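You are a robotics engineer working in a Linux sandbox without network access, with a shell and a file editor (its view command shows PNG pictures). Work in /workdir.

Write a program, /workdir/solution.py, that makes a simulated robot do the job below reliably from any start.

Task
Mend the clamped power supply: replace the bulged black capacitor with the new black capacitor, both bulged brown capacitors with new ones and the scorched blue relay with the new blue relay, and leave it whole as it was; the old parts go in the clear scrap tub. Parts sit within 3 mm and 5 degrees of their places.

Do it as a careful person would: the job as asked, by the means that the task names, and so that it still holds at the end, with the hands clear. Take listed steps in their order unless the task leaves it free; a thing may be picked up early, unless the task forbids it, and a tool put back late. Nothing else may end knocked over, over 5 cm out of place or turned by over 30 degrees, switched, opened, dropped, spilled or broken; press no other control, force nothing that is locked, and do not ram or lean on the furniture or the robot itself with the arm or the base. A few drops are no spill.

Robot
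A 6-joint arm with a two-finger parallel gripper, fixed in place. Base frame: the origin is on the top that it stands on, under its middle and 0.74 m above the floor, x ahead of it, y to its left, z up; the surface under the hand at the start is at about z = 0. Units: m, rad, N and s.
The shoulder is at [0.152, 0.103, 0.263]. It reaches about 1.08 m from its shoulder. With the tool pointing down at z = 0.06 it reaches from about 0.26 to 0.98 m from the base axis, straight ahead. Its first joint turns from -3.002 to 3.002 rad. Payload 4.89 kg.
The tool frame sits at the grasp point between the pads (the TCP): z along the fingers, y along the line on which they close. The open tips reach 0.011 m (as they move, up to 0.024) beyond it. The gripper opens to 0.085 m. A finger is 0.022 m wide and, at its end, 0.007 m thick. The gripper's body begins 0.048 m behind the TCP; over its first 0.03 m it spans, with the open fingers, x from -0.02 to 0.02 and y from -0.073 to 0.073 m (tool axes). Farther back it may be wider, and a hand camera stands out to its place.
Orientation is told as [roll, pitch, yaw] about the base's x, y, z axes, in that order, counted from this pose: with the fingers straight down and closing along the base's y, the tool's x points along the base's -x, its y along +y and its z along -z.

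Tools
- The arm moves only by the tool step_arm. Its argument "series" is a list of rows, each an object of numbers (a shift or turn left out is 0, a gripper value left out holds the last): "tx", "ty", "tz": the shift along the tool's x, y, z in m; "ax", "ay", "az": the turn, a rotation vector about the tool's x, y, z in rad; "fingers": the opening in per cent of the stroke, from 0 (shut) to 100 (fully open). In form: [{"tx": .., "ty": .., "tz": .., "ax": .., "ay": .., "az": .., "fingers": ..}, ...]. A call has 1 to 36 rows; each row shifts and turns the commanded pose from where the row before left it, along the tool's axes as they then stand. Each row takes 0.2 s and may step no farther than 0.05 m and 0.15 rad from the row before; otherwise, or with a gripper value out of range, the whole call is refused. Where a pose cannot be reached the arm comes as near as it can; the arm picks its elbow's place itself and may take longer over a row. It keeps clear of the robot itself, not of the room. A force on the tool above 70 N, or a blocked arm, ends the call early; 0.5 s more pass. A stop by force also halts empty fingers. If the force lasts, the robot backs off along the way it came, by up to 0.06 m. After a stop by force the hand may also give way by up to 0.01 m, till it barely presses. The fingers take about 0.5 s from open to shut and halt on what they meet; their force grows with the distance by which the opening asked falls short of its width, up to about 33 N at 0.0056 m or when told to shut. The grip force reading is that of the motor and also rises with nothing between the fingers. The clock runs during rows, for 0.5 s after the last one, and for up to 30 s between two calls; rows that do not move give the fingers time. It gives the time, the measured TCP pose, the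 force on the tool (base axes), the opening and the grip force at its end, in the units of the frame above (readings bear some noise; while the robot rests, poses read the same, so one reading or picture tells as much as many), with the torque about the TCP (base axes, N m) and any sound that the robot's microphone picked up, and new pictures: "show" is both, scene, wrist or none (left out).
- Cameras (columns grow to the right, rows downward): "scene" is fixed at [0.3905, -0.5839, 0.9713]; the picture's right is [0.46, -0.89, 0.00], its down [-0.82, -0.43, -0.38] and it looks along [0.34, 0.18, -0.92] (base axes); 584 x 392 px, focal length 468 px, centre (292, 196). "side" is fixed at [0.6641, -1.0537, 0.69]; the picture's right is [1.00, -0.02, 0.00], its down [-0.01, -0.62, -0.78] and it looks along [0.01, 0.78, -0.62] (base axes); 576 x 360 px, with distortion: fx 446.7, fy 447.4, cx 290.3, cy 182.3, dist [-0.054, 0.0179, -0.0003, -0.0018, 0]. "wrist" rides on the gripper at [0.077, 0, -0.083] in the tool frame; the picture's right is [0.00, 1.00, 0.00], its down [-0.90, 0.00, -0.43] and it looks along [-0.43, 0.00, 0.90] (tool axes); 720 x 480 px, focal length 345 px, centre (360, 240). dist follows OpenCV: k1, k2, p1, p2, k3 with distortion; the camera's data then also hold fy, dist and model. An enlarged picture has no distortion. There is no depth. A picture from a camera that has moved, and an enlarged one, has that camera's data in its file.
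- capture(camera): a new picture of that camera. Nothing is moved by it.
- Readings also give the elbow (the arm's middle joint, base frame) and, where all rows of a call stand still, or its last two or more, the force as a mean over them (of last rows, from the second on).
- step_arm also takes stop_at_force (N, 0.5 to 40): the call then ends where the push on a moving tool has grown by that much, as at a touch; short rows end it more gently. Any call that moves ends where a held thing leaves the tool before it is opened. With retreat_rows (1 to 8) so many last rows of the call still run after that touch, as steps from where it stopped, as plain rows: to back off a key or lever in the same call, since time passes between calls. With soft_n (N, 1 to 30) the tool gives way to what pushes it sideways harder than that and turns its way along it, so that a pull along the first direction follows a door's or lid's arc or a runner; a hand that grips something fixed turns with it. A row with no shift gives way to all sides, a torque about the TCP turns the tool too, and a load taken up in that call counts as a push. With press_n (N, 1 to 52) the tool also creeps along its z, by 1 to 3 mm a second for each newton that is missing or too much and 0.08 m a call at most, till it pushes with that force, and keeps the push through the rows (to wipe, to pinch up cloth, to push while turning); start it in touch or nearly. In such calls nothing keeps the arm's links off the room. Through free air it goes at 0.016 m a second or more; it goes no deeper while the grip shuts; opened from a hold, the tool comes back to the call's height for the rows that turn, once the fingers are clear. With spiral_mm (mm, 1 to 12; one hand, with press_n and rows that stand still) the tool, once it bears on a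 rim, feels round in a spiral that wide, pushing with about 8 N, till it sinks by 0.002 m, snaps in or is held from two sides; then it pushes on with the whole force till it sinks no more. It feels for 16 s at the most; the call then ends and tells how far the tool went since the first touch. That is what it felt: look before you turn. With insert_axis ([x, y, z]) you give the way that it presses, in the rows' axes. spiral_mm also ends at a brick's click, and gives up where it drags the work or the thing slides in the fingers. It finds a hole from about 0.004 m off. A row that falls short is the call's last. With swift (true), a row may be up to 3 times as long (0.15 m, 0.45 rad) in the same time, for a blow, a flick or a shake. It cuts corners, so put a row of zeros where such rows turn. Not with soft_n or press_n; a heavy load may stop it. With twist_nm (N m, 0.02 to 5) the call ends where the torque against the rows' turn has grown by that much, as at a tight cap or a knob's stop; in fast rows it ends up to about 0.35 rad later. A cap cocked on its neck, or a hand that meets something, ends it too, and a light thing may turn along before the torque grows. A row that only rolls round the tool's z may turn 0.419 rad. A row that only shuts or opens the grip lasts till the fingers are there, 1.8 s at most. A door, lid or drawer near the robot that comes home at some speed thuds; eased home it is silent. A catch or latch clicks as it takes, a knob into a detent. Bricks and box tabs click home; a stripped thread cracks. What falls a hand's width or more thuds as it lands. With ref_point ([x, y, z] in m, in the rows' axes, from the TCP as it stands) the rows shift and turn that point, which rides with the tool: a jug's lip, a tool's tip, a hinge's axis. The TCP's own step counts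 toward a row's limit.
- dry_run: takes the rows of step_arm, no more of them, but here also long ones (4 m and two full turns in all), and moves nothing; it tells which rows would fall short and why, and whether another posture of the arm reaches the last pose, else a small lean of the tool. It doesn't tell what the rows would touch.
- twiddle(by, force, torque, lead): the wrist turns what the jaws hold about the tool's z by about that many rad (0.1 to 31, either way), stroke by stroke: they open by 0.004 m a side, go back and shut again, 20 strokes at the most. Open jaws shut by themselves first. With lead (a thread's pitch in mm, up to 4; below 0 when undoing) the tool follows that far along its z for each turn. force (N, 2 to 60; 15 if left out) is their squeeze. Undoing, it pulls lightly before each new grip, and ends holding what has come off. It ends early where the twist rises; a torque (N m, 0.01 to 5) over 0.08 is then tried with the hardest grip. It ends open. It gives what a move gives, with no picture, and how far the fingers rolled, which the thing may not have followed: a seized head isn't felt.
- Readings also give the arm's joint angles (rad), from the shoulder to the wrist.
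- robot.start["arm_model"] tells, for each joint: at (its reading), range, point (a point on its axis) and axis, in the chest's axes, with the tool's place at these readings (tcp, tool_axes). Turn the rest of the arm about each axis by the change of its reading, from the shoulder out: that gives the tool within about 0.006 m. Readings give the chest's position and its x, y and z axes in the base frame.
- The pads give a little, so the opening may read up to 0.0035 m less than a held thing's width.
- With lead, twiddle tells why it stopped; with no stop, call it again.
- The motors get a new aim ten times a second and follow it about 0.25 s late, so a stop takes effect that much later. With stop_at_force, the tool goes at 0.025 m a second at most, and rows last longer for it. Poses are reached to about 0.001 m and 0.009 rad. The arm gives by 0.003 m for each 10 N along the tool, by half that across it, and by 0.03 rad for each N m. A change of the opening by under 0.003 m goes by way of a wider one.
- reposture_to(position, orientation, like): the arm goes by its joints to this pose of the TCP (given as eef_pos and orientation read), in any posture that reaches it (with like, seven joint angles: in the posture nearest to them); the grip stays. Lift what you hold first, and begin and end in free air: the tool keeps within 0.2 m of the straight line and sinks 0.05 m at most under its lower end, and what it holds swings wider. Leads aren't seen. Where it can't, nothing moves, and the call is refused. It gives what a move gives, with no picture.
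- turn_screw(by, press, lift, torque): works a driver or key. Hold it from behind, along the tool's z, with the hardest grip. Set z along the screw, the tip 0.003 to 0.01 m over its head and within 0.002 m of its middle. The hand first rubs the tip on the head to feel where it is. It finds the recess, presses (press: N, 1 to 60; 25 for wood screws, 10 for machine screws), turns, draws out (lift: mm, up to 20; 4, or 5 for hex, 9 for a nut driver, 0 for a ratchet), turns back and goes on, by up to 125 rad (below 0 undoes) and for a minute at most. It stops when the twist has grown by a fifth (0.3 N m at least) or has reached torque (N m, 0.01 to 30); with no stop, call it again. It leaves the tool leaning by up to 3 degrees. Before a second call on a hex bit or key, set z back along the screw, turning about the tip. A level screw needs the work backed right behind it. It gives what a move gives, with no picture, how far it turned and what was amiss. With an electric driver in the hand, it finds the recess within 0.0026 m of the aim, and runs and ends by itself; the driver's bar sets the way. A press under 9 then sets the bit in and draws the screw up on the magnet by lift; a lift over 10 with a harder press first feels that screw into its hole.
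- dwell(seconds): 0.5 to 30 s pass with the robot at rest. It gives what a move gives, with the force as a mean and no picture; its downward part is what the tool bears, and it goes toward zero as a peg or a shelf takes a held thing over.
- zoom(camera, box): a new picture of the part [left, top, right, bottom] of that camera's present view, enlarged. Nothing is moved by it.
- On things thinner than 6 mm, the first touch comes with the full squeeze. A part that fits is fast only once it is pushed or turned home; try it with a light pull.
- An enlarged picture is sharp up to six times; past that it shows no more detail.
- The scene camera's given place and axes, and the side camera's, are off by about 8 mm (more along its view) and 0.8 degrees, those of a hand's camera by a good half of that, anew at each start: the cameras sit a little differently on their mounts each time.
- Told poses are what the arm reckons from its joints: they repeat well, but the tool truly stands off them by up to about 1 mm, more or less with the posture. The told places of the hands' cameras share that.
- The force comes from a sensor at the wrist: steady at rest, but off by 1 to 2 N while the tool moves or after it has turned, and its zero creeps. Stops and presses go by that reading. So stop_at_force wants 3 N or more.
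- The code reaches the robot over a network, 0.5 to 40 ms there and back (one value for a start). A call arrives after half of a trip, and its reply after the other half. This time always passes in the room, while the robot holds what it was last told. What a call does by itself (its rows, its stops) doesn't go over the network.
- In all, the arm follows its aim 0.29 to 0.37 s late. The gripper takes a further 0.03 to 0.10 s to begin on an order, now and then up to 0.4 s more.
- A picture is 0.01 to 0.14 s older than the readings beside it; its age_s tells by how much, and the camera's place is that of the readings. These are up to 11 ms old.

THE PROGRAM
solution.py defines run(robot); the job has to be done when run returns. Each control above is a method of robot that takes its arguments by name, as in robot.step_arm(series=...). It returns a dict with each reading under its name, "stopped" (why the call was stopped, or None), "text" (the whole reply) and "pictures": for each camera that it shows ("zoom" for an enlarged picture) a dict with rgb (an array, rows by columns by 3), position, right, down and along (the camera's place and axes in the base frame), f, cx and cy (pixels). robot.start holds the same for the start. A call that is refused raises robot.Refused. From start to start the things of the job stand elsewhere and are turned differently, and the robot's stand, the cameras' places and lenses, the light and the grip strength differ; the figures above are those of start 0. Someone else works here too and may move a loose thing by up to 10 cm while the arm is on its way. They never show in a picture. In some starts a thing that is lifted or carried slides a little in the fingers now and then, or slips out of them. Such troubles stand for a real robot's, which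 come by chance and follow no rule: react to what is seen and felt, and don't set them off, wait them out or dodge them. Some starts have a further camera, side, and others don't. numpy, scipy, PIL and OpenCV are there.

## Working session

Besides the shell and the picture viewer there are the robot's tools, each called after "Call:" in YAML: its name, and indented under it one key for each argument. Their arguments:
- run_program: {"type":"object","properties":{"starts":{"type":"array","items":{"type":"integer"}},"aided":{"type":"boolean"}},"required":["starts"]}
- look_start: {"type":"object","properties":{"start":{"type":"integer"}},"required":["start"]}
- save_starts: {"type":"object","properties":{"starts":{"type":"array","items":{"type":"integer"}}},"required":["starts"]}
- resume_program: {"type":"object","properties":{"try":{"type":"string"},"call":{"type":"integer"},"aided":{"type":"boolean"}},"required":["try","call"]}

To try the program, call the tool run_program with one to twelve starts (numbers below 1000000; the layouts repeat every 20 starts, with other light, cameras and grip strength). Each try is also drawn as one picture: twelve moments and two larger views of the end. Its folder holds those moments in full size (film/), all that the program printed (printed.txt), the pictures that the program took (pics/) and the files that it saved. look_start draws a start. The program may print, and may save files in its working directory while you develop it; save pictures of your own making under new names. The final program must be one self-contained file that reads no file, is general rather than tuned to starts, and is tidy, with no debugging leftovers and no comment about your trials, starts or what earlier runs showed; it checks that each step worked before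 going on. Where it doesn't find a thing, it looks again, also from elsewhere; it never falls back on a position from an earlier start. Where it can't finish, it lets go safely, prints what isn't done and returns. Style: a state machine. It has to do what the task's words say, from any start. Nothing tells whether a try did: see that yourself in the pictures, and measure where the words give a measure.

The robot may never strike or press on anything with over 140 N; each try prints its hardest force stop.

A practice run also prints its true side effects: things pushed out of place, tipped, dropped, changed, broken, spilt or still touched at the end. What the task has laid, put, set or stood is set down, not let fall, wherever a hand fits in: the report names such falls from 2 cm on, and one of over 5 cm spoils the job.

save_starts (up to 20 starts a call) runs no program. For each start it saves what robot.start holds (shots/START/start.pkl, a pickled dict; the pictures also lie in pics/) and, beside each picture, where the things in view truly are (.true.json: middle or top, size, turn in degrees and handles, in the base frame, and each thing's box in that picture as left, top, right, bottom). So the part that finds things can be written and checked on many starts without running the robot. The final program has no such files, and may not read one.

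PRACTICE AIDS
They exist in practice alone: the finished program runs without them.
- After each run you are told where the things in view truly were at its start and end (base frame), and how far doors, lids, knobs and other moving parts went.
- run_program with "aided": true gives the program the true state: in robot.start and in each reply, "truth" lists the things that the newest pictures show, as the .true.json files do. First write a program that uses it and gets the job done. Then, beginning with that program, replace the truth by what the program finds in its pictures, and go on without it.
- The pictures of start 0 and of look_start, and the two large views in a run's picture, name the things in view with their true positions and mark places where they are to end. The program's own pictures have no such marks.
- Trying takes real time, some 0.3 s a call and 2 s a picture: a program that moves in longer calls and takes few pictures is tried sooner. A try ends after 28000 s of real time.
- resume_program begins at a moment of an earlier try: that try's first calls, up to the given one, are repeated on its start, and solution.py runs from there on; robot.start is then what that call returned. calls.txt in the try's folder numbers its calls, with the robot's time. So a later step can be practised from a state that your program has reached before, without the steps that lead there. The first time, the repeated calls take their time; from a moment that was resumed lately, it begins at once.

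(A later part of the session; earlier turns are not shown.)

```bash
cd /workdir && cat src/c_things.py && cat src/d_plan.py
```

```text
# ---------------------------------------------------------------------------- the things of the job

class Solid:
    """An obstacle: a box with rounded upright corners, hollow if it has a `wall`."""

    def __init__(self, pose, half, radius=0.0, wall=0.0):
        self.pose, self.half, self.radius, self.wall = pose, np.array(half, float), radius, wall

    def distance(self, points):
        q = np.abs(self.pose.into(points)) - self.half + [self.radius, self.radius, 0]
        side = box_distance(q[..., 0], q[..., 1]) - self.radius
        if self.wall:
            side = np.maximum(side, -side - self.wall)
        return box_distance(side, q[..., 2])

    def corners(self):
        ring = rounded(*self.half[:2], self.radius, 4)
        return self.pose.out(np.vstack([ring + self.half[2] * UP, ring - self.half[2] * UP]))


def box_distance(a, b):
    return np.hypot(np.maximum(a, 0), np.maximum(b, 0)) + np.minimum(np.maximum(a, b), 0)


def block_of(frame, x0, x1, y0, y1, height, radius=0.0, wall=0.0):
    """A solid that stands on the plane of `frame`, given in millimetres."""
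    middle = Pose(np.array([x0 + x1, y0 + y1, height]) / 2 * MM)
    return Solid(frame @ middle, np.array([x1 - x0, y1 - y0, height]) / 2 * MM, radius * MM, wall * MM)


class Kind:
    """A sort of part, given in millimetres.

    Its `body` looks the same however it is spun, its `marks` show the spin, and its `fine` print
    serves the last fit.  An old one is less blue at the points `hurt` than at the points `sound`.
    `socket` is what is printed on the board at its place.
    """

    def __init__(self, name, half, height, pins, body, marks, fine, hurt, sound, socket):
        self.name, self.half, self.height = name, np.array(half) * MM, height * MM
        self.length = (height + pins) * MM
        self.round = half[0] == half[1]
        self.body, self.marks, self.whole = Shape(*body), Shape(*marks), Shape(*body, *marks, *fine)
        self.hurt, self.sound, self.socket = hurt * MM, sound * MM, Shape(*socket)

    def solid(self, pose):
        return Solid(pose @ Pose(-self.length / 2 * UP), [*self.half, self.length / 2], self.half[0] * self.round)

    def hull(self, pose):
        """Points that span the body and the tips of the pins."""
        ring = circle(self.half[0], n=24) if self.round else rounded(*self.half, 0, 1)
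        return pose.out(np.vstack([ring, ring - self.height * UP, ring * (0.4 if self.round else 0.7) - self.length * UP]))

    def middle(self, pose):
        return pose.out(-self.height / 2 * UP)

    def resting(self, R, place):
        """The pose with the axes `R` in which it rests on the point `place`."""
        pose = Pose(R[:, 2] * self.height / 2, R)
        return pose.shifted(place - self.hull(pose)[:, 2].min() * UP)

    def levelled(self, R):
        """The nearest axes to `R` in which it can rest."""
        if self.round and abs(R[2, 2]) < 0.8:
            up = unit(UP - R[2, 2] * R[:, 2])
        else:
            face = 2 if self.round else np.abs(R[2]).argmax()
            up = R[:, face] * np.sign(R[2, face])
        return rot_vec(unit(np.cross(up, UP)) * np.arccos(min(up[2], 1.0))) @ R

    def attitudes(self):
        """The ways in which it can rest, each with the headings that look different."""
        quarter, all_round = np.pi / 2, np.radians(np.arange(0, 360, 10))
        if self.round:
            return [(np.eye(3), [0.0]), (rot_y(quarter), all_round), (rot_y(np.pi), [0.0])]
        sides = [rot_y(quarter) @ rot_z(k * quarter) for k in range(4)]
        return [(R, all_round) for R in [np.eye(3)] + sides] + [(rot_y(np.pi), all_round[:18])]


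def holes(*places):
    return [patch(circle(radius, n=16) + [x, y, 0], UP, cue, 2.0)
            for x, y in places for radius, cue in ((1.25, -BRIGHT), (2.2, BLUE))]


def capacitor(name, radius, height, disc, cross, stripe_end, dash_width, dashes):
    body = [prism(circle(radius, n=24), height, 1.0, -BRIGHT, 0.5),
            patch(circle(disc, n=24), UP, BRIGHT, sides=[i for i in range(24) if not 10 <= i < 14])]
    marks, sweep = [], np.radians(25)
    for side in (1, -1):
        out = np.array([-np.cos(sweep), side * np.sin(sweep), 0])
        inward = side * np.cross(UP, out)
        marks.append(stroke(out * (disc + 0.4), out * (radius - 0.4), (UP, 0 * UP), inward, BRIGHT, 3.0, 0.5))
        marks.append(stroke(out * radius - UP, out * radius - stripe_end * UP, (out, 0 * UP), inward, BRIGHT, 1.0, 1.5))
    fine = [patch(oblong(-a, a, -b, b, 0), UP, -BRIGHT, 0.5) for a, b in ((cross, 0.25), (0.25, cross))]
    for top, bottom in dashes:
        corners = [(-radius, y * dash_width / 2, -z) for y, z in ((1, top), (1, bottom), (-1, bottom), (-1, top))]
        fine.append(patch(corners, (-1, 0, 0), -BRIGHT, step=0.6))
    return Kind(name, (radius, radius), height, 6, body, marks, fine,
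                circle(0.2 * disc, n=12), circle(0.93 * disc, n=12), holes((-5, -3.3), (-5, 3.3), (5, 0)))


def relay(name):
    bar = patch(oblong(-14.3, -11.5, -6.75, 6.75, 0), UP, BRIGHT, 2.0, 0.7)
    return Kind(name, (15, 8), 24, 5, [prism(rounded(15, 8, 0.8, 2), 24, 0.8, BLUE), bar], [bar], [],
                circle(3.0, n=12) + [7, 0, 0], grid([-10.7], np.arange(-6, 7), [0]),
                holes((-10.8, -4.8), (-10.8, 4.8), (6, 0), (12, 0)))


BLACK_CAP = capacitor("black capacitor", 15, 35, 11.1, 9.05, 30.7, 2.4, [(5.4, 10.7), (13.3, 18.6), (21.3, 26.6)])
BROWN_CAP = capacitor("brown capacitor", 11, 30, 8.15, 6.65, 24.7, 1.8, [(4, 8.3), (10.4, 14.7), (17, 21.3)])
RELAY = relay("blue relay")

# The design of the station, in millimetres in its own frame.
BOARD_Z = 30 * MM
SOCKETS = [("C1", BLACK_CAP, -55, 10), ("C7", BROWN_CAP, 47, 4), ("C8", BROWN_CAP, 80, 4), ("RL1", RELAY, 0, 0)]
LABELS = np.array([(-55.30, -13.78, 7), (-0.74, -15.93, 10.5), (46.69, -15.78, 7), (80.07, -16.01, 7),
                   (53.81, 56.27, 15), (71.45, 56.23, 16)])
MAT = (-148, 356, -50, 263)
WORK_AREA = (-186, 560, -280, 330)
CLAMP = [(-110, 125, -30, 107, 14), (-134, 148, 26, 50, 9), (-100, 110, -27, 103, 30),
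         (-107, -91, -23, 99, 34), (103, 119, -23, 99, 34)]
FITTINGS = [(-80, -33, 36, 48, 33), (-5, 84, 29, 40, 33), (-25, -14, 40, 49, 34), (-82, -59, 52, 74, 49),
            (-50, -30, 61, 70, 45), (-82, -70, 82, 91, 43), (-8, 34, 52, 88, 60), (52, 88, 62, 71, 40),
            (-58, -17, 82, 97, 62), (46, 91, 82, 97, 62)]
NEIGHBOURS = [(-700, -205, -45, 500, 55), (-700, -170, 290, 500, 270), (600, 1200, -200, 500, 70),
              (560, 1200, 260, 500, 270)]
STATION = Shape(patch(oblong(*MAT, 0), UP, RED, step=12),
                patch(oblong(-110, 125, -30, 107, 10), UP, -RED, step=12),
                *(patch(oblong(x, x + 15, -23, 99, 33), UP, BLUE, 2.0, 8) for x in (-106.5, 103.5)))
TUB = Shape(patch(rounded(72, 57, 24, 5) + 45 * UP, UP, BLUE, step=4), patch(rounded(66, 51, 18, 5), UP, BLUE, 0.5, 4))
BLOCK = Shape(patch(oblong(-72, 72, -48, 48, 14), UP, BRIGHT, step=4))
CARD = Shape(patch([(-210, 0, 0), (210, 0, 0), (210, 50, 100), (-210, 50, 100)], unit(np.array([0, -2, 1])), BLUE,
                   step=8, sides=[0, 1, 3]))


@dataclass(eq=False)
class Part:
    """One part and where it is: "socket", "loose", "hand", "tub" or "missing"."""
    kind: Kind
    old: bool
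    where: str
    pose: Pose
    searches: int = 0

    @property
    def name(self):
        return ("old " if self.old else "new ") + self.kind.name

    @property
    def middle(self):
        return self.kind.middle(self.pose)

    @property
    def upright(self):
        return self.pose.R[2, 2] > 0.9


class Bench:
    """All that is known of the workplace."""

    def __init__(self, station):
        self.station = station
        self.tub = self.block = self.card = None
        self.parts, self.strangers = [], []

    def seat(self, kind, x, y):
        return self.station @ Pose([x * MM, y * MM, BOARD_Z + kind.height])

    def furniture(self):
        solids = [block_of(self.station, *box) for box in CLAMP + FITTINGS + NEIGHBOURS]
        if self.tub:
            solids += [block_of(self.tub, -72, 72, -57, 57, 46, 24, wall=8), block_of(self.tub, -66, 66, -51, 51, 4, 18)]
        if self.block:
            solids.append(block_of(self.block, -72, 72, -48, 48, 14))
        card, half = (self.card, 213) if self.card else (self.station @ Pose([0.1, 0.235, 0]), 400)
        return solids + [block_of(card, -half, half, 0.45 * z - 2, 200, z + 45) for z in range(0, 270, 45)]

    def solids(self, without=None):
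        return self.furniture() + [part.kind.solid(part.pose) for part in self.parts
                                   if part is not without and part.where in ("socket", "loose", "tub")]

    def ground(self, points):
        """The points, brought to the height of what a part would rest on there."""
        z = np.zeros(len(points))
        for frame, (x0, x1, y0, y1, height) in ((self.station, CLAMP[2]), (self.block, (-72, 72, -48, 48, 14)),
                                                (self.tub, (-66, 66, -51, 51, 4))):
            if frame:
                x, y = frame.into(points)[:, :2].T / MM
                z[(x0 < x) & (x < x1) & (y0 < y) & (y < y1)] = height * MM
        return np.c_[points[:, :2], z + self.station.p[2]]

    def in_tub(self, point):
        return self.tub is not None and (np.abs(self.tub.into(point)[:2]) < [0.066, 0.051]).all()


def gaps(solids, points):
    return np.min([solid.distance(points) for solid in solids], 0)


# ---------------------------------------------------------------------------- planning

FINGER = np.array([(0, 37), (0, 0), (7.5, 0), (13.5, 8), (16, 30), (32, 43), (34, 56)]) * MM
CAMERAS = [(38, 92, -16, 16, -125, -72), (-62, -37, -20, 20, -130, -72)]
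LEANS = (0, 15, -15, 25, -25, 35, -35, 45, -45, 55, -55)
HOVER = 45 * MM
SNUG, ROOMY = 2.5 * MM, 6 * MM


def tip_reach(width):
    return 0.024 - 0.013 * (width / STROKE) ** 2


def finger_points(width, side, profile):
    """Points of one finger in the tool frame; `profile` holds (outward, back from the tip)."""
    y, z = side * (width / 2 + profile[:, 0]), tip_reach(width) - profile[:, 1]
    return np.vstack([np.c_[np.full(len(y), x), y, z] for x in np.linspace(-11, 11, 5) * MM])


@functools.lru_cache(maxsize=64)
def hand_points(width):
    """Points on the hand in the tool frame, and the berth that each is given."""
    profile = np.vstack([np.linspace(a, b, 2 + int(np.linalg.norm(b - a) / 0.005)) for a, b in zip(FINGER, FINGER[1:])])
    fingers = np.vstack([finger_points(width, side, profile) for side in (1, -1)])
    body = [grid([-20, 0, 20], np.linspace(-70, 70, 11), [-48, -63, -78])]
    body += [circle(40, z, 16) for z in range(-75, -200, -25)]
    body += [grid(*(np.linspace(box[i], box[i + 1], 4) for i in (0, 2, 4))) for box in CAMERAS]
    body = np.vstack(body) * MM
    return np.vstack([fingers, body]), np.r_[np.zeros(len(fingers)), np.full(len(body), 4 * MM)]


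def jaw_axes(closing, lean):
    """Tool axes that close along `closing` and point down as well as they can, then lean ahead."""
    z = unit(closing[2] * closing - UP)
    return np.c_[np.cross(closing, z), closing, z] @ rot_y(-lean)


@dataclass
class Grasp:
    """A hold on a part: the tool in the part's frame, the width held and the play on each side."""
    tool: Pose
    width: float
    play: float
    lean: float

    @property
    def open(self):
        return self.width + 2 * self.play


def cheapest(options, judge):
    """The best of (cost, choice); `judge` adds a further cost, or rules a choice out with None."""
    best, least = None, np.inf
    for cost, choice in sorted(options, key=lambda option: option[0]):
        if cost >= least:
            break
        more = judge(choice)
        if more is not None and cost + more < least:
            best, least = choice, cost + more
    return best


class Planner:
    """Chooses grasps, places and paths that are in reach and keep clear of what is on the bench."""

    def __init__(self, arm, bench):
        self.arm, self.kinematics, self.bench = arm, arm.kinematics, bench
        self.foot = Solid(Pose([*self.kinematics.foot[:2], 0.0]), [0.15, 0.15, 0.3], 0.15)

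    @property
    def home(self):
        return Pose(self.bench.station.out([0.03, -0.08, 0.2]), hand_axes(self.bench.station.yaw))

    def clearance(self, tool, width, solids, load=None, spare=0.008):
        """The least gap around hand, wrist and load; below zero where the pose is out of reach."""
        solution = self.kinematics.solve(tool, spare)
        if solution is None:
            return -1.0
        elbow, inner, _, outer = solution[1]
        arm = np.vstack([np.linspace(inner, elbow, 8)[:4], np.linspace(inner, outer, 4)])
        points, berth = hand_points(round(width, 3))
        points, berth = np.vstack([tool.out(points), arm]), np.r_[berth, np.full(len(arm), 0.065)]
        if load is not None:
            points, berth = np.vstack([points, tool.out(load)]), np.r_[berth, np.zeros(len(load))]
        low = (points[:, 2] - berth).min()
        near = [s for s in solids if s.pose.p[2] + s.half[2] > low - 0.03] + [self.foot]
        return min(low - self.bench.station.p[2], (gaps(near, points) - berth).min())

    def risk(self, tool, width, solids):
        """The cost of going straight down to this pose, or None if the hand cannot."""
        if not self.kinematics.reaches(tool.shifted(HOVER * UP), 0.004):
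            return None
        gap = self.clearance(tool, width, solids)
        return None if gap < 0.6 * MM else 0.25 * max(0.0, 4 - gap / MM)

    def route(self, goal, width, solids, load):
        """Poses through which the hand gets to `goal`: up, across and down."""
        start = self.arm.pose
        for via in ([], [self.home]):
            for height in (0.0, 0.11, 0.135, 0.17, 0.23, 0.32):
                path = [pose.at_height(max(pose.p[2], height)) for pose in [start] + via + [goal]]
                if all(self.passes(a, b, width, solids, load) for a, b in zip(path, path[1:])):
                    return path + [goal]
        raise Trouble("no free path for the hand")

    def passes(self, start, goal, width, solids, load):
        poses = [start] + self.arm.line(start, goal, 0.02)
        if any(self.clearance(pose, width, solids, load, 0.001) < 8 * MM for pose in poses):
            return False
        joints = [self.kinematics.solve(pose, 0.001)[0] for pose in poses]
        return np.abs(np.diff(joints, axis=0)).max() < 0.6

    def viewpoint(self, target, toward, distance, mount, width, load=None, centred=0.3):
        """A pose from which the camera sees `target`, from the direction `toward` if it can."""
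        solids, now = self.bench.solids(), self.arm.pose
        inward = unit((self.kinematics.foot - target) * [1, 1, 0])
        options = []
        for bend, farther in itertools.product((0.0, 0.25, 0.5, 0.8, 1.2), (0.0, 0.06)):
            eye = target + (distance + farther) * unit(unit(toward) + bend * inward)
            for turn, lean in itertools.product(np.arange(-6, 6) * np.pi / 6, np.arange(-0.7, 0.7, 0.15)):
                R = hand_axes(self.bench.station.yaw + turn, lean)
                x, y, z = (R @ mount.R).T @ unit(target - eye)
                if abs(x) < 0.55 * z and -0.35 * z < y < 0.02 * z:
                    swing = abs(wrap(self.bench.station.yaw + turn - now.yaw)) + 0.3 * abs(turn)
                    cost = 4 * bend + 5 * farther + 0.2 * swing + centred * np.hypot(x, y + 0.15) / z
                    options.append((cost, Pose(eye - R @ mount.p, R)))
        return cheapest(options, lambda tool: 0.0 if self.clearance(tool, width, solids, load) > 15 * MM else None)

    def grasps(self, part):
        """All ways to take hold of the part, each with its cost."""
        kind, R = part.kind, part.pose.R
        standing = abs(R[2, 2]) > 0.9
        if kind.round and standing:
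            closings = [(R @ rot_z(a)[:, 1], 2 * kind.half[0], 0.3 * abs(a)) for a in np.arange(-12, 12) * np.pi / 12]
        else:
            across = [(unit(np.cross(R[:, 2], UP)), 2 * kind.half[0], 0.0)] if kind.round else \
                     [(R[:, 1], 2 * kind.half[1], 0.0), (R[:, 0], 2 * kind.half[0], 0.8)]
            closings = [(side * way, width, cost + 0.2 * (side < 0))
                        for way, width, cost in across + [(R[:, 2], kind.length, 2.0)] if abs(way[2]) < 0.6
                        for side in (1, -1)]
        for way, width, cost in closings:
            if width == kind.length:
                holds = [(kind.length / 2, past, 0.0) for past in (9 * MM, 6 * MM)]
            elif part.upright:
                holds = [(kind.height - 16 * MM, 10 * MM, 0.0), (4 * MM, 10 * MM, 0.7)]
            else:
                holds = [(share * kind.height, past * MM, 0.06 * (10 - past) + 0.5 - share)
                         for share in (0.3, 0.5) for past in (10, 6, 3, 0)]
            for lean, (depth, past, more) in itertools.product(np.radians(LEANS), holds):
                if past + 11 * MM * abs(np.sin(lean)) < 3 * MM:
                    continue
                axes = jaw_axes(way, lean)
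                tool = Pose(part.pose.out(-depth * UP) - (tip_reach(width) - past) * axes[:, 2], axes)
                for play in (ROOMY, SNUG):
                    yield cost + more + 1.5 * abs(lean) + 0.3 * (play == SNUG), \
                        Grasp(part.pose.inv() @ tool, width, play, lean)

    def grasp(self, part, seat):
        """The best grasp, and whether it lets the part go straight into `seat`."""
        solids = self.bench.solids(without=part)
        options = list(self.grasps(part))

        def picking(grasp):
            return self.risk(part.pose @ grasp.tool, grasp.open, solids)

        def seating(grasp):
            risks = picking(grasp), self.risk(seat @ grasp.tool, grasp.width + 2 * SNUG, solids)
            return None if None in risks else sum(risks)

        def staging(grasp):
            risk = picking(grasp)
            pose = None if risk is None else self.stage(part, grasp.tool, grasp.open)
            return None if pose is None else risk + 10 * (1 - pose.R[2, 2])

        if part.old:
            return cheapest(options, picking), False
        direct = part.upright and cheapest([o for o in options if abs(o[1].lean) < 0.3], seating)
        return (direct, True) if direct else (cheapest(options, staging), False)

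    def free_places(self, part):
        """Open places on the bench in front of the board, the handiest first."""
        station = self.bench.station
        places = station.out(grid(np.arange(-100, 320, 30), np.arange(-250, -100, 30), [0]) * MM)
        room = gaps(self.bench.solids(without=part) + self.bench.strangers, places + 5 * MM * UP)
        span = np.linalg.norm((places - self.kinematics.foot)[:, :2], axis=1)
        cost = np.abs(span - 0.62) + np.linalg.norm(places - station.p, axis=1) - 4 * np.minimum(room, 0.09)
        return [places[i] for i in np.argsort(cost) if room[i] > 0.045]

    def stage(self, part, hold, width):
        """Where to set the part down in the open, as near to upright as this hold allows."""
        solids, flat = self.bench.solids(without=part), part.kind.levelled(part.pose.R)
        attitudes = [part.kind.levelled(rot_vec(flat @ hold.R[:, 1] * k * np.pi / 2) @ flat) for k in (0, 1, -1)]
        for attitude in sorted(attitudes, key=lambda A: -round(A[2, 2])):
            if (attitude @ hold.R)[2, 2] > -0.4:
                continue
            heading = Pose(R=attitude if attitude[2, 2] > 0.9 else attitude @ hold.R).yaw
            for place in self.free_places(part)[:12:4]:
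                for turn in sorted(np.arange(-5, 7) * np.pi / 6, key=abs):
                    pose = part.kind.resting(rot_z(self.bench.station.yaw + turn - heading) @ attitude, place)
                    if self.risk(pose @ hold, width, solids) is not None:
                        return pose
        return None

    def scrap_place(self, part, hold, width, tried):
        """Where to set the part down in the tub."""
        bench, kind = self.bench, part.kind
        solids = bench.solids(without=part)
        others = [other.middle for other in bench.parts if other.where == "tub" and bench.in_tub(other.middle)] + tried
        options = []
        for turn, lean in itertools.product((0, 1, -1), (0.0, 0.2, 0.4, 0.6)):
            R = hand_axes(bench.tub.yaw + turn * np.pi / 2, lean) @ hold.R.T
            for x, y in grid(np.arange(-42, 43, 7), np.arange(-28, 29, 7)) * MM:
                pose = kind.resting(R, bench.tub.out([x, y, 4 * MM]))
                room = min([0.055] + [np.linalg.norm((kind.middle(pose) - p)[:2]) for p in others])
                options.append((0.3 * abs(turn) + 2 * lean + 60 * (0.055 - room) - 2 * np.hypot(x, y), pose))

        def judge(pose):
            wall = block_of(bench.tub, -64, 64, -49, 49, 200, 16)
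            if wall.distance(kind.hull(pose) + 0.02 * UP).max() > -5 * MM:
                return None
            return self.risk(pose @ hold, width + 4 * MM, solids)

        return cheapest(options, judge)
```

```bash
cd /workdir && cat src/e_sight.py
```

```text
# ---------------------------------------------------------------------------- finding things

def square(span, step):
    line = np.arange(-round(span / step), round(span / step) + 1) * step
    return grid(line, line, [0.0])


def around(points, margin):
    """The corners of a small cube around each point."""
    return (np.reshape(points, (-1, 1, 3)) + margin * grid(*[[-1, 1]] * 3)).reshape(-1, 3)


def turned(pose, degrees):
    return [Pose(pose.p, rot_z(np.radians(a)) @ pose.R) for a in degrees]


def find_flat(shape, pose, views, span, turn):
    """The pose and score of a large thing that stands within `span` and `turn` degrees of `pose`."""
    while span > 3 * MM:
        step, angle = max(span / 12, 2 * MM), min(max(turn / 4, 1.0), 8.0)
        pose = shape.search(turned(pose, np.arange(-turn, turn + 0.1, angle)), square(span, step), views, 1.2 * step)
        span, turn = 1.5 * step, angle
    pose = shape.fit(pose, views, [0.01, 0.01, 1e-5, 1e-4, 1e-4, 0.05], [4 * MM, 3 * MM])
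    return pose, shape.score(pose, views, 3 * MM)


def find_station(view):
    """The pose and score of the station, found by its red mat and blue jaws."""
    points = cells(Pose(), (-1.2, -1.2, 1.2, 1.2), 8 * MM)
    red = log_colour(sample(view.rgb, view.pixels(points))) @ RED
    seen = view.sees(points)
    if not seen.any():
        return None, 0.0
    density = cv2.GaussianBlur(np.maximum(red - np.median(red[seen]) - 0.15, 0) * seen, (0, 0), 12)
    middle = points[np.unravel_index(density.argmax(), density.shape)]
    found = []
    for yaw in np.radians(np.arange(0, 360, 45)):
        pose = level(*middle, yaw) @ Pose(-np.array([MAT[0] + MAT[1], MAT[2] + MAT[3], 0]) / 2 * MM)
        found.append(find_flat(STATION, pose, [view], 0.17, 24))
    return max(found, key=lambda pair: pair[1])


def read_labels(view, station):
    """The pixels at which the picture shows the board's printed labels, by their number."""
    cell, box, span = 0.2 * MM, np.array([-90, -45, 115, 85]) * MM, 80
    points = cells(station.shifted(BOARD_Z * UP), box, cell)
    plan = sample(view.rgb.mean(2, dtype=np.float32), view.pixels(points)) + 5
    paper = cv2.morphologyEx(plan, cv2.MORPH_CLOSE, np.ones((11, 11)))
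    ink = np.maximum(0.8 - plan / paper, 0)
    fault = np.maximum(np.abs(np.log(paper / cv2.blur(paper, (41, 41)))), 1.0 - view.sees(points))
    places = np.round((LABELS[:, :2] * MM - box[:2]) / cell).astype(int)
    widths = np.round(LABELS[:, 2] * MM / cell / 2).astype(int)
    answers = []
    for (x, y), w in zip(places, widths):
        inside, around = (cv2.boxFilter(ink, -1, (2 * (w + m) + 1, 2 * (12 + m) + 1), normalize=False) for m in (2, 9))
        answer = np.minimum((inside - 3 * (around - inside)) / (w * 50), 0.12)
        answers.append(np.maximum(answer, 0)[y - span:y + span + 1, x - span:x + span + 1])
    agreed = sum(cv2.dilate(answer, np.ones((11, 11))) for answer in answers)
    agreed = cv2.GaussianBlur(agreed, (0, 0), 3)
    shift = np.array(np.unravel_index(agreed.argmax(), agreed.shape)[::-1]) - span
    found = {}
    for i, (place, w) in enumerate(zip(places + shift, widths)):
        place, size = place.astype(float), (2 * int(w) + 13, 35)
        for _ in range(6):
            moments = cv2.moments(cv2.getRectSubPix(ink, size, tuple(place)))
            place += np.array([moments["m10"], moments["m01"]]) / (moments["m00"] + 1e-9) - (np.array(size) - 1) / 2
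        if moments["m00"] > 1.5 * w and cv2.getRectSubPix(fault.astype(np.float32), size, tuple(place)).max() < 0.3:
            found[i] = view.pixels(station.out([*(box[:2] + place * cell), BOARD_Z]))
    return found


def solve_mount(views, sightings, station):
    """The camera's correction and the station's pose that make all sightings of the labels agree."""
    labels = np.c_[LABELS[:, :2] * MM, np.full(len(LABELS), BOARD_Z)]

    def misses(x):
        places, errors = (station @ level(*x[6:])).out(labels), []
        for view, found in zip(views, sightings):
            view.pose = view.told.nudged(x)
            scale = np.linalg.norm(view.pose.p - station.p) / view.f[0] / MM
            errors += [(view.pixels(places[i]) - pixel) * scale for i, pixel in found.items()]
        return np.concatenate(errors)

    x = np.zeros(10)
    for spread in (2.0, 0.1):
        x = least_squares(lambda x: np.r_[misses(x), x], x, x_scale=MM, loss="cauchy", f_scale=spread).x
    return Pose().nudged(x), station @ level(*x[6:]), float(np.percentile(np.abs(misses(x)), 80)) * MM


def odd_places(views, bench):
    """Places on the open bench that look like neither wood nor mat, the oddest first."""
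    cell, box = 2 * MM, np.array(WORK_AREA)[[0, 2, 1, 3]] * MM
    points = cells(bench.station.shifted(12 * MM * UP), box, cell)
    total, count = 0.0, 0.0
    for view in views:
        ray = points - view.pose.p
        ground = points - ray * 12 * MM / ray[..., 2:]
        steep = -ray[..., 2] / np.linalg.norm(ray, axis=-1)
        free = view.sees(points) & (steep > 0.6) & ~shaded(view, bench, box, cell, points.shape[:2])
        colour = log_colour(sample(view.smooth(view.pose.p + 0.3 * UP, MM), view.pixels(points)))
        colour = colour @ np.c_[BRIGHT / 0.45, BLUE / 0.3, RED / 0.25]
        x, y = np.moveaxis(bench.station.into(ground)[..., :2] / MM, -1, 0)
        mat = (MAT[0] < x) & (x < MAT[1]) & (MAT[2] < y) & (y < MAT[3])
        odd = np.minimum(*(strangeness(colour, free & region) for region in (mat, ~mat)))
        weight = free * steep ** 4
        total, count = total + weight * np.minimum(odd, 1.5), count + weight
    odd = cv2.GaussianBlur((total / (count + 0.05)).astype(np.float32), (0, 0), 2.5)
    _, patches, stats, _ = cv2.connectedComponentsWithStats((odd > 0.5).astype(np.uint8))
    small = (patches > 0) & (stats[patches, cv2.CC_STAT_AREA] * cell ** 2 < 0.008)
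    peaks = np.argwhere((odd == cv2.dilate(odd, np.ones((11, 11)))) & small)
    return [points[i, j] - 12 * MM * UP for i, j in sorted(peaks, key=lambda ij: -odd[tuple(ij)])]


def shaded(view, bench, box, cell, size):
    """The cells of a raster just above the bench that the furniture hides from this view."""
    mask, eye = np.zeros(size, np.uint8), bench.station.into(view.pose.p)
    for solid in bench.furniture():
        corners = bench.station.into(solid.corners())
        spread = (eye[2] - 12 * MM) / (eye[2] - np.minimum(corners[:, 2:], 0.065))
        outline = (eye[:2] + (corners[:, :2] - eye[:2]) * spread - box[:2]) / cell
        cv2.fillConvexPoly(mask, cv2.convexHull(np.round(outline).astype(np.int32)), 1)
    return cv2.dilate(mask, np.ones((3, 3))) > 0


def strangeness(colour, region):
    """How far each cell's colour is from the usual colour of the region around it."""
    if region.sum() < 200:
        return np.full(region.shape, 9.0)
    usual = np.median(colour[region], 0)
    weight = (region & (np.linalg.norm((colour - usual) * [0.5, 1, 1], axis=-1) < 0.8)).astype(np.float32)
    local = (cv2.blur(colour * weight[..., None], (45, 45)) + 0.01 * usual) / (cv2.blur(weight, (45, 45))[..., None] + 0.01)
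    return np.linalg.norm(colour - local, axis=-1)


def polish(kind, pose, views, slack, axes=np.eye(3)):
    """Draws a part's pose onto the pictures, first by its body and then by its print."""
    first = pose
    pose = kind.body.fit(pose, views, slack, [2.5 * MM, 1.5 * MM, MM], axes)
    if kind.round:
        spins = [rot_z(a) for a in np.radians(np.arange(0, 360, 4))]
        merit = [kind.marks.evidence(pose @ Pose(R=spin), views, 0.8 * MM) for spin in spins]
        spin = Pose(R=spins[int(np.argmax(merit))])
        first, pose = first @ spin, pose @ spin
    return kind.whole.fit(pose, views, slack, [MM, 0.6 * MM, 0.4 * MM, 0.4 * MM], axes, first)


def resting_slack(pose, bench):
    """How far a resting part may be from the height and tilt that were assumed for it."""
    if bench.ground(pose.p[None])[0, 2] > bench.station.p[2] + 5 * MM:
        return [0.01, 0.01, 4 * MM, 0.2, 0.2, 0.3]
    return [0.01, 0.01, 0.3 * MM, 0.01, 0.01, 0.3] if pose.R[2, 2] > 0.9 else [0.01, 0.01, MM, 0.06, 0.06, 0.3]


def recognise(views, place, span, kinds, bench, least):
    """The kind and pose of a part that is not yet known and rests near `place`, or None."""
    spots = bench.ground(place + square(span, 2 * MM))
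    known = [part.kind.solid(part.pose) for part in bench.parts if part.where in ("socket", "loose", "tub")]
    spots = spots[gaps(known, spots + 12 * MM * UP) > 5 * MM] if known else spots
    best, most = None, 0.0
    for kind in kinds if len(spots) else []:
        for R, headings in kind.attitudes():
            poses = [kind.resting(rot_z(heading) @ R, place) for heading in headings]
            pose = kind.body.search(poses, spots - place, views, 1.5 * MM)
            if kind.body.score(pose, views, 1.5 * MM) < 0.3:
                continue
            pose = polish(kind, pose, views, resting_slack(pose, bench))
            evidence = kind.whole.evidence(pose, views)
            LOG('hyp', kind.name, R[2].round(1), round(evidence), round(kind.whole.score(pose, views), 2))
            if evidence > most and kind.whole.score(pose, views) > least:
                best, most = (kind, pose), evidence
    return best


def follow(kind, pose, views, span, bench):
    """The pose of a resting part that should be within `span` of `pose`, or None if it is not there."""
    middle = Pose(kind.middle(pose), pose.R)
    angles = [0] if kind.round and abs(pose.R[2, 2]) > 0.9 else range(-20, 21, 5)
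    poses = [turn @ middle.inv() @ pose for turn in turned(middle, angles)]
    pose = kind.body.search(poses, square(span, 1.5 * MM), views, 1.2 * MM)
    pose = polish(kind, pose, views, resting_slack(pose, bench))
    LOG('follow', kind.name, round(kind.whole.score(pose, views), 2))
    return pose if kind.whole.score(pose, views) > SEEN else None


def follow_held(kind, pose, view, axes):
    """The pose of a part in the fingers that should be near `pose`, or None if it cannot be made out."""
    turn = 0.1 if kind.round else 0.01
    loose = [4 * MM, 0.5 * MM, 4 * MM, turn, 0.2, turn]
    firm = polish(kind, pose, [view], [0.3 * MM, 0.5 * MM, 0.1 * MM, 0.01, 0.005, turn], axes)
    middle = Pose(kind.middle(pose), axes)
    poses = [middle @ Pose(R=rot_y(a)) @ middle.inv() @ pose for a in np.radians(np.arange(-30, 31, 5))]
    slid = kind.body.search(poses, square(12 * MM, 1.5 * MM)[:, [0, 2, 1]] @ axes.T, [view], 1.2 * MM)
    options = [firm] + [polish(kind, start, [view], loose, axes) for start in (pose, slid)]
    scores = [kind.whole.score(option, [view]) for option in options]
    fine = [kind.whole.score(option, [view], 0.12 * MM) for option in options]
    for option, a, b in zip(options, scores, fine):
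        LOG('  inhand', (option.p - pose.p) @ axes * 1e3, np.degrees(vec_of(option.R @ pose.R.T) @ axes), round(a, 2), round(b, 2))
    best = int(np.argmax(np.array(fine) * [1.08, 1, 0.98]))
    return options[best] if scores[best] > 0.45 else None


def spoilt(kind, pose, views):
    """Whether the part's top is bulged or scorched; None where no picture shows it."""
    blues = []
    for view in views:
        hurt, sound = pose.out(kind.hurt), pose.out(kind.sound)
        if unit(view.pose.p - pose.p) @ pose.R[:, 2] > 0.55 and view.sees(np.vstack([hurt, sound])).mean() > 0.8:
            blues.append([np.median(log_colour(sample(view.rgb, view.pixels(p))) @ BLUE) for p in (hurt, sound)])
    LOG('spoilt', kind.name, np.round(blues, 2).tolist())
    if not blues:
        return None
    hurt, sound = np.mean(blues, 0)
    return bool(hurt < min(sound - 0.3, 0.3))


class Eye:
    """The camera on the hand."""

    def __init__(self, robot, arm):
        self.robot, self.arm = robot, arm
        self.lens = View(robot.start["pictures"]["wrist"])
        self.told_mount = arm.pose.inv() @ self.lens.told
        self.correction = Pose()

    @property
    def mount(self):
        return self.told_mount @ self.correction

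    def snap(self, points=None):
        """A picture with the fingers masked out, enlarged onto `points` if they are given."""
        if points is None:
            picture = self.robot.capture(camera="wrist")["pictures"]["wrist"]
        else:
            picture = self.robot.zoom(camera="wrist", box=self.frame(points))["pictures"]["zoom"]
        view = View(picture, self.correction)
        self.arm.anchor(view.told.p - self.arm.pose.R @ self.told_mount.p)
        for side in (1, -1):
            for profile in (FINGER[:5], np.vstack([FINGER[[0, 4, 5, 6]], [(0, 0.07), (0.036, 0.07)]])):
                view.hide(self.arm.pose.out(around(finger_points(self.arm.width, side, profile), MM)))
        return view

    def frame(self, points):
        """A box of the picture's own proportions around these points."""
        self.lens.pose = self.arm.pose @ self.mount
        pixels, size = self.lens.pixels(points), self.lens.size
        low, high = np.clip(pixels.min(0), 0, size), np.clip(pixels.max(0), 0, size)
        steps = np.gcd(*size)
        extent = size // steps * int(np.ceil(steps * np.clip(((high - low) / size).max(), 1 / 6, 1)))
        corner = np.clip(np.round((low + high - extent) / 2), 0, size - extent)
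        return [int(v) for v in (*corner, *(corner + extent))]

    def calibrate(self, views, tools, sightings, station):
        """Learns how the camera sits on the hand, and returns the station's exact pose."""
        if sum(len(found) >= 3 for found in sightings) < 4:
            raise Trouble("the board's labels cannot be read")
        correction, station, error = solve_mount(views, sightings, station)
        LOG('calib', correction.p * 1e3, vec_of(correction.R) * 1e3, error * 1e3, [len(f) for f in sightings])
        if error > 0.3 * MM:
            raise Trouble("the pictures of the board do not agree")
        rows = np.vstack([np.c_[tool.R, np.eye(3)] for tool in tools])
        offsets = np.concatenate([view.told.p - tool.p for view, tool in zip(views, tools)])
        turn = Rotation.from_matrix([tool.R.T @ view.told.R for view, tool in zip(views, tools)]).mean()
        self.told_mount = Pose(np.linalg.lstsq(rows, offsets, rcond=None)[0][:3], turn.as_matrix())
        self.correction = correction
        return station
```

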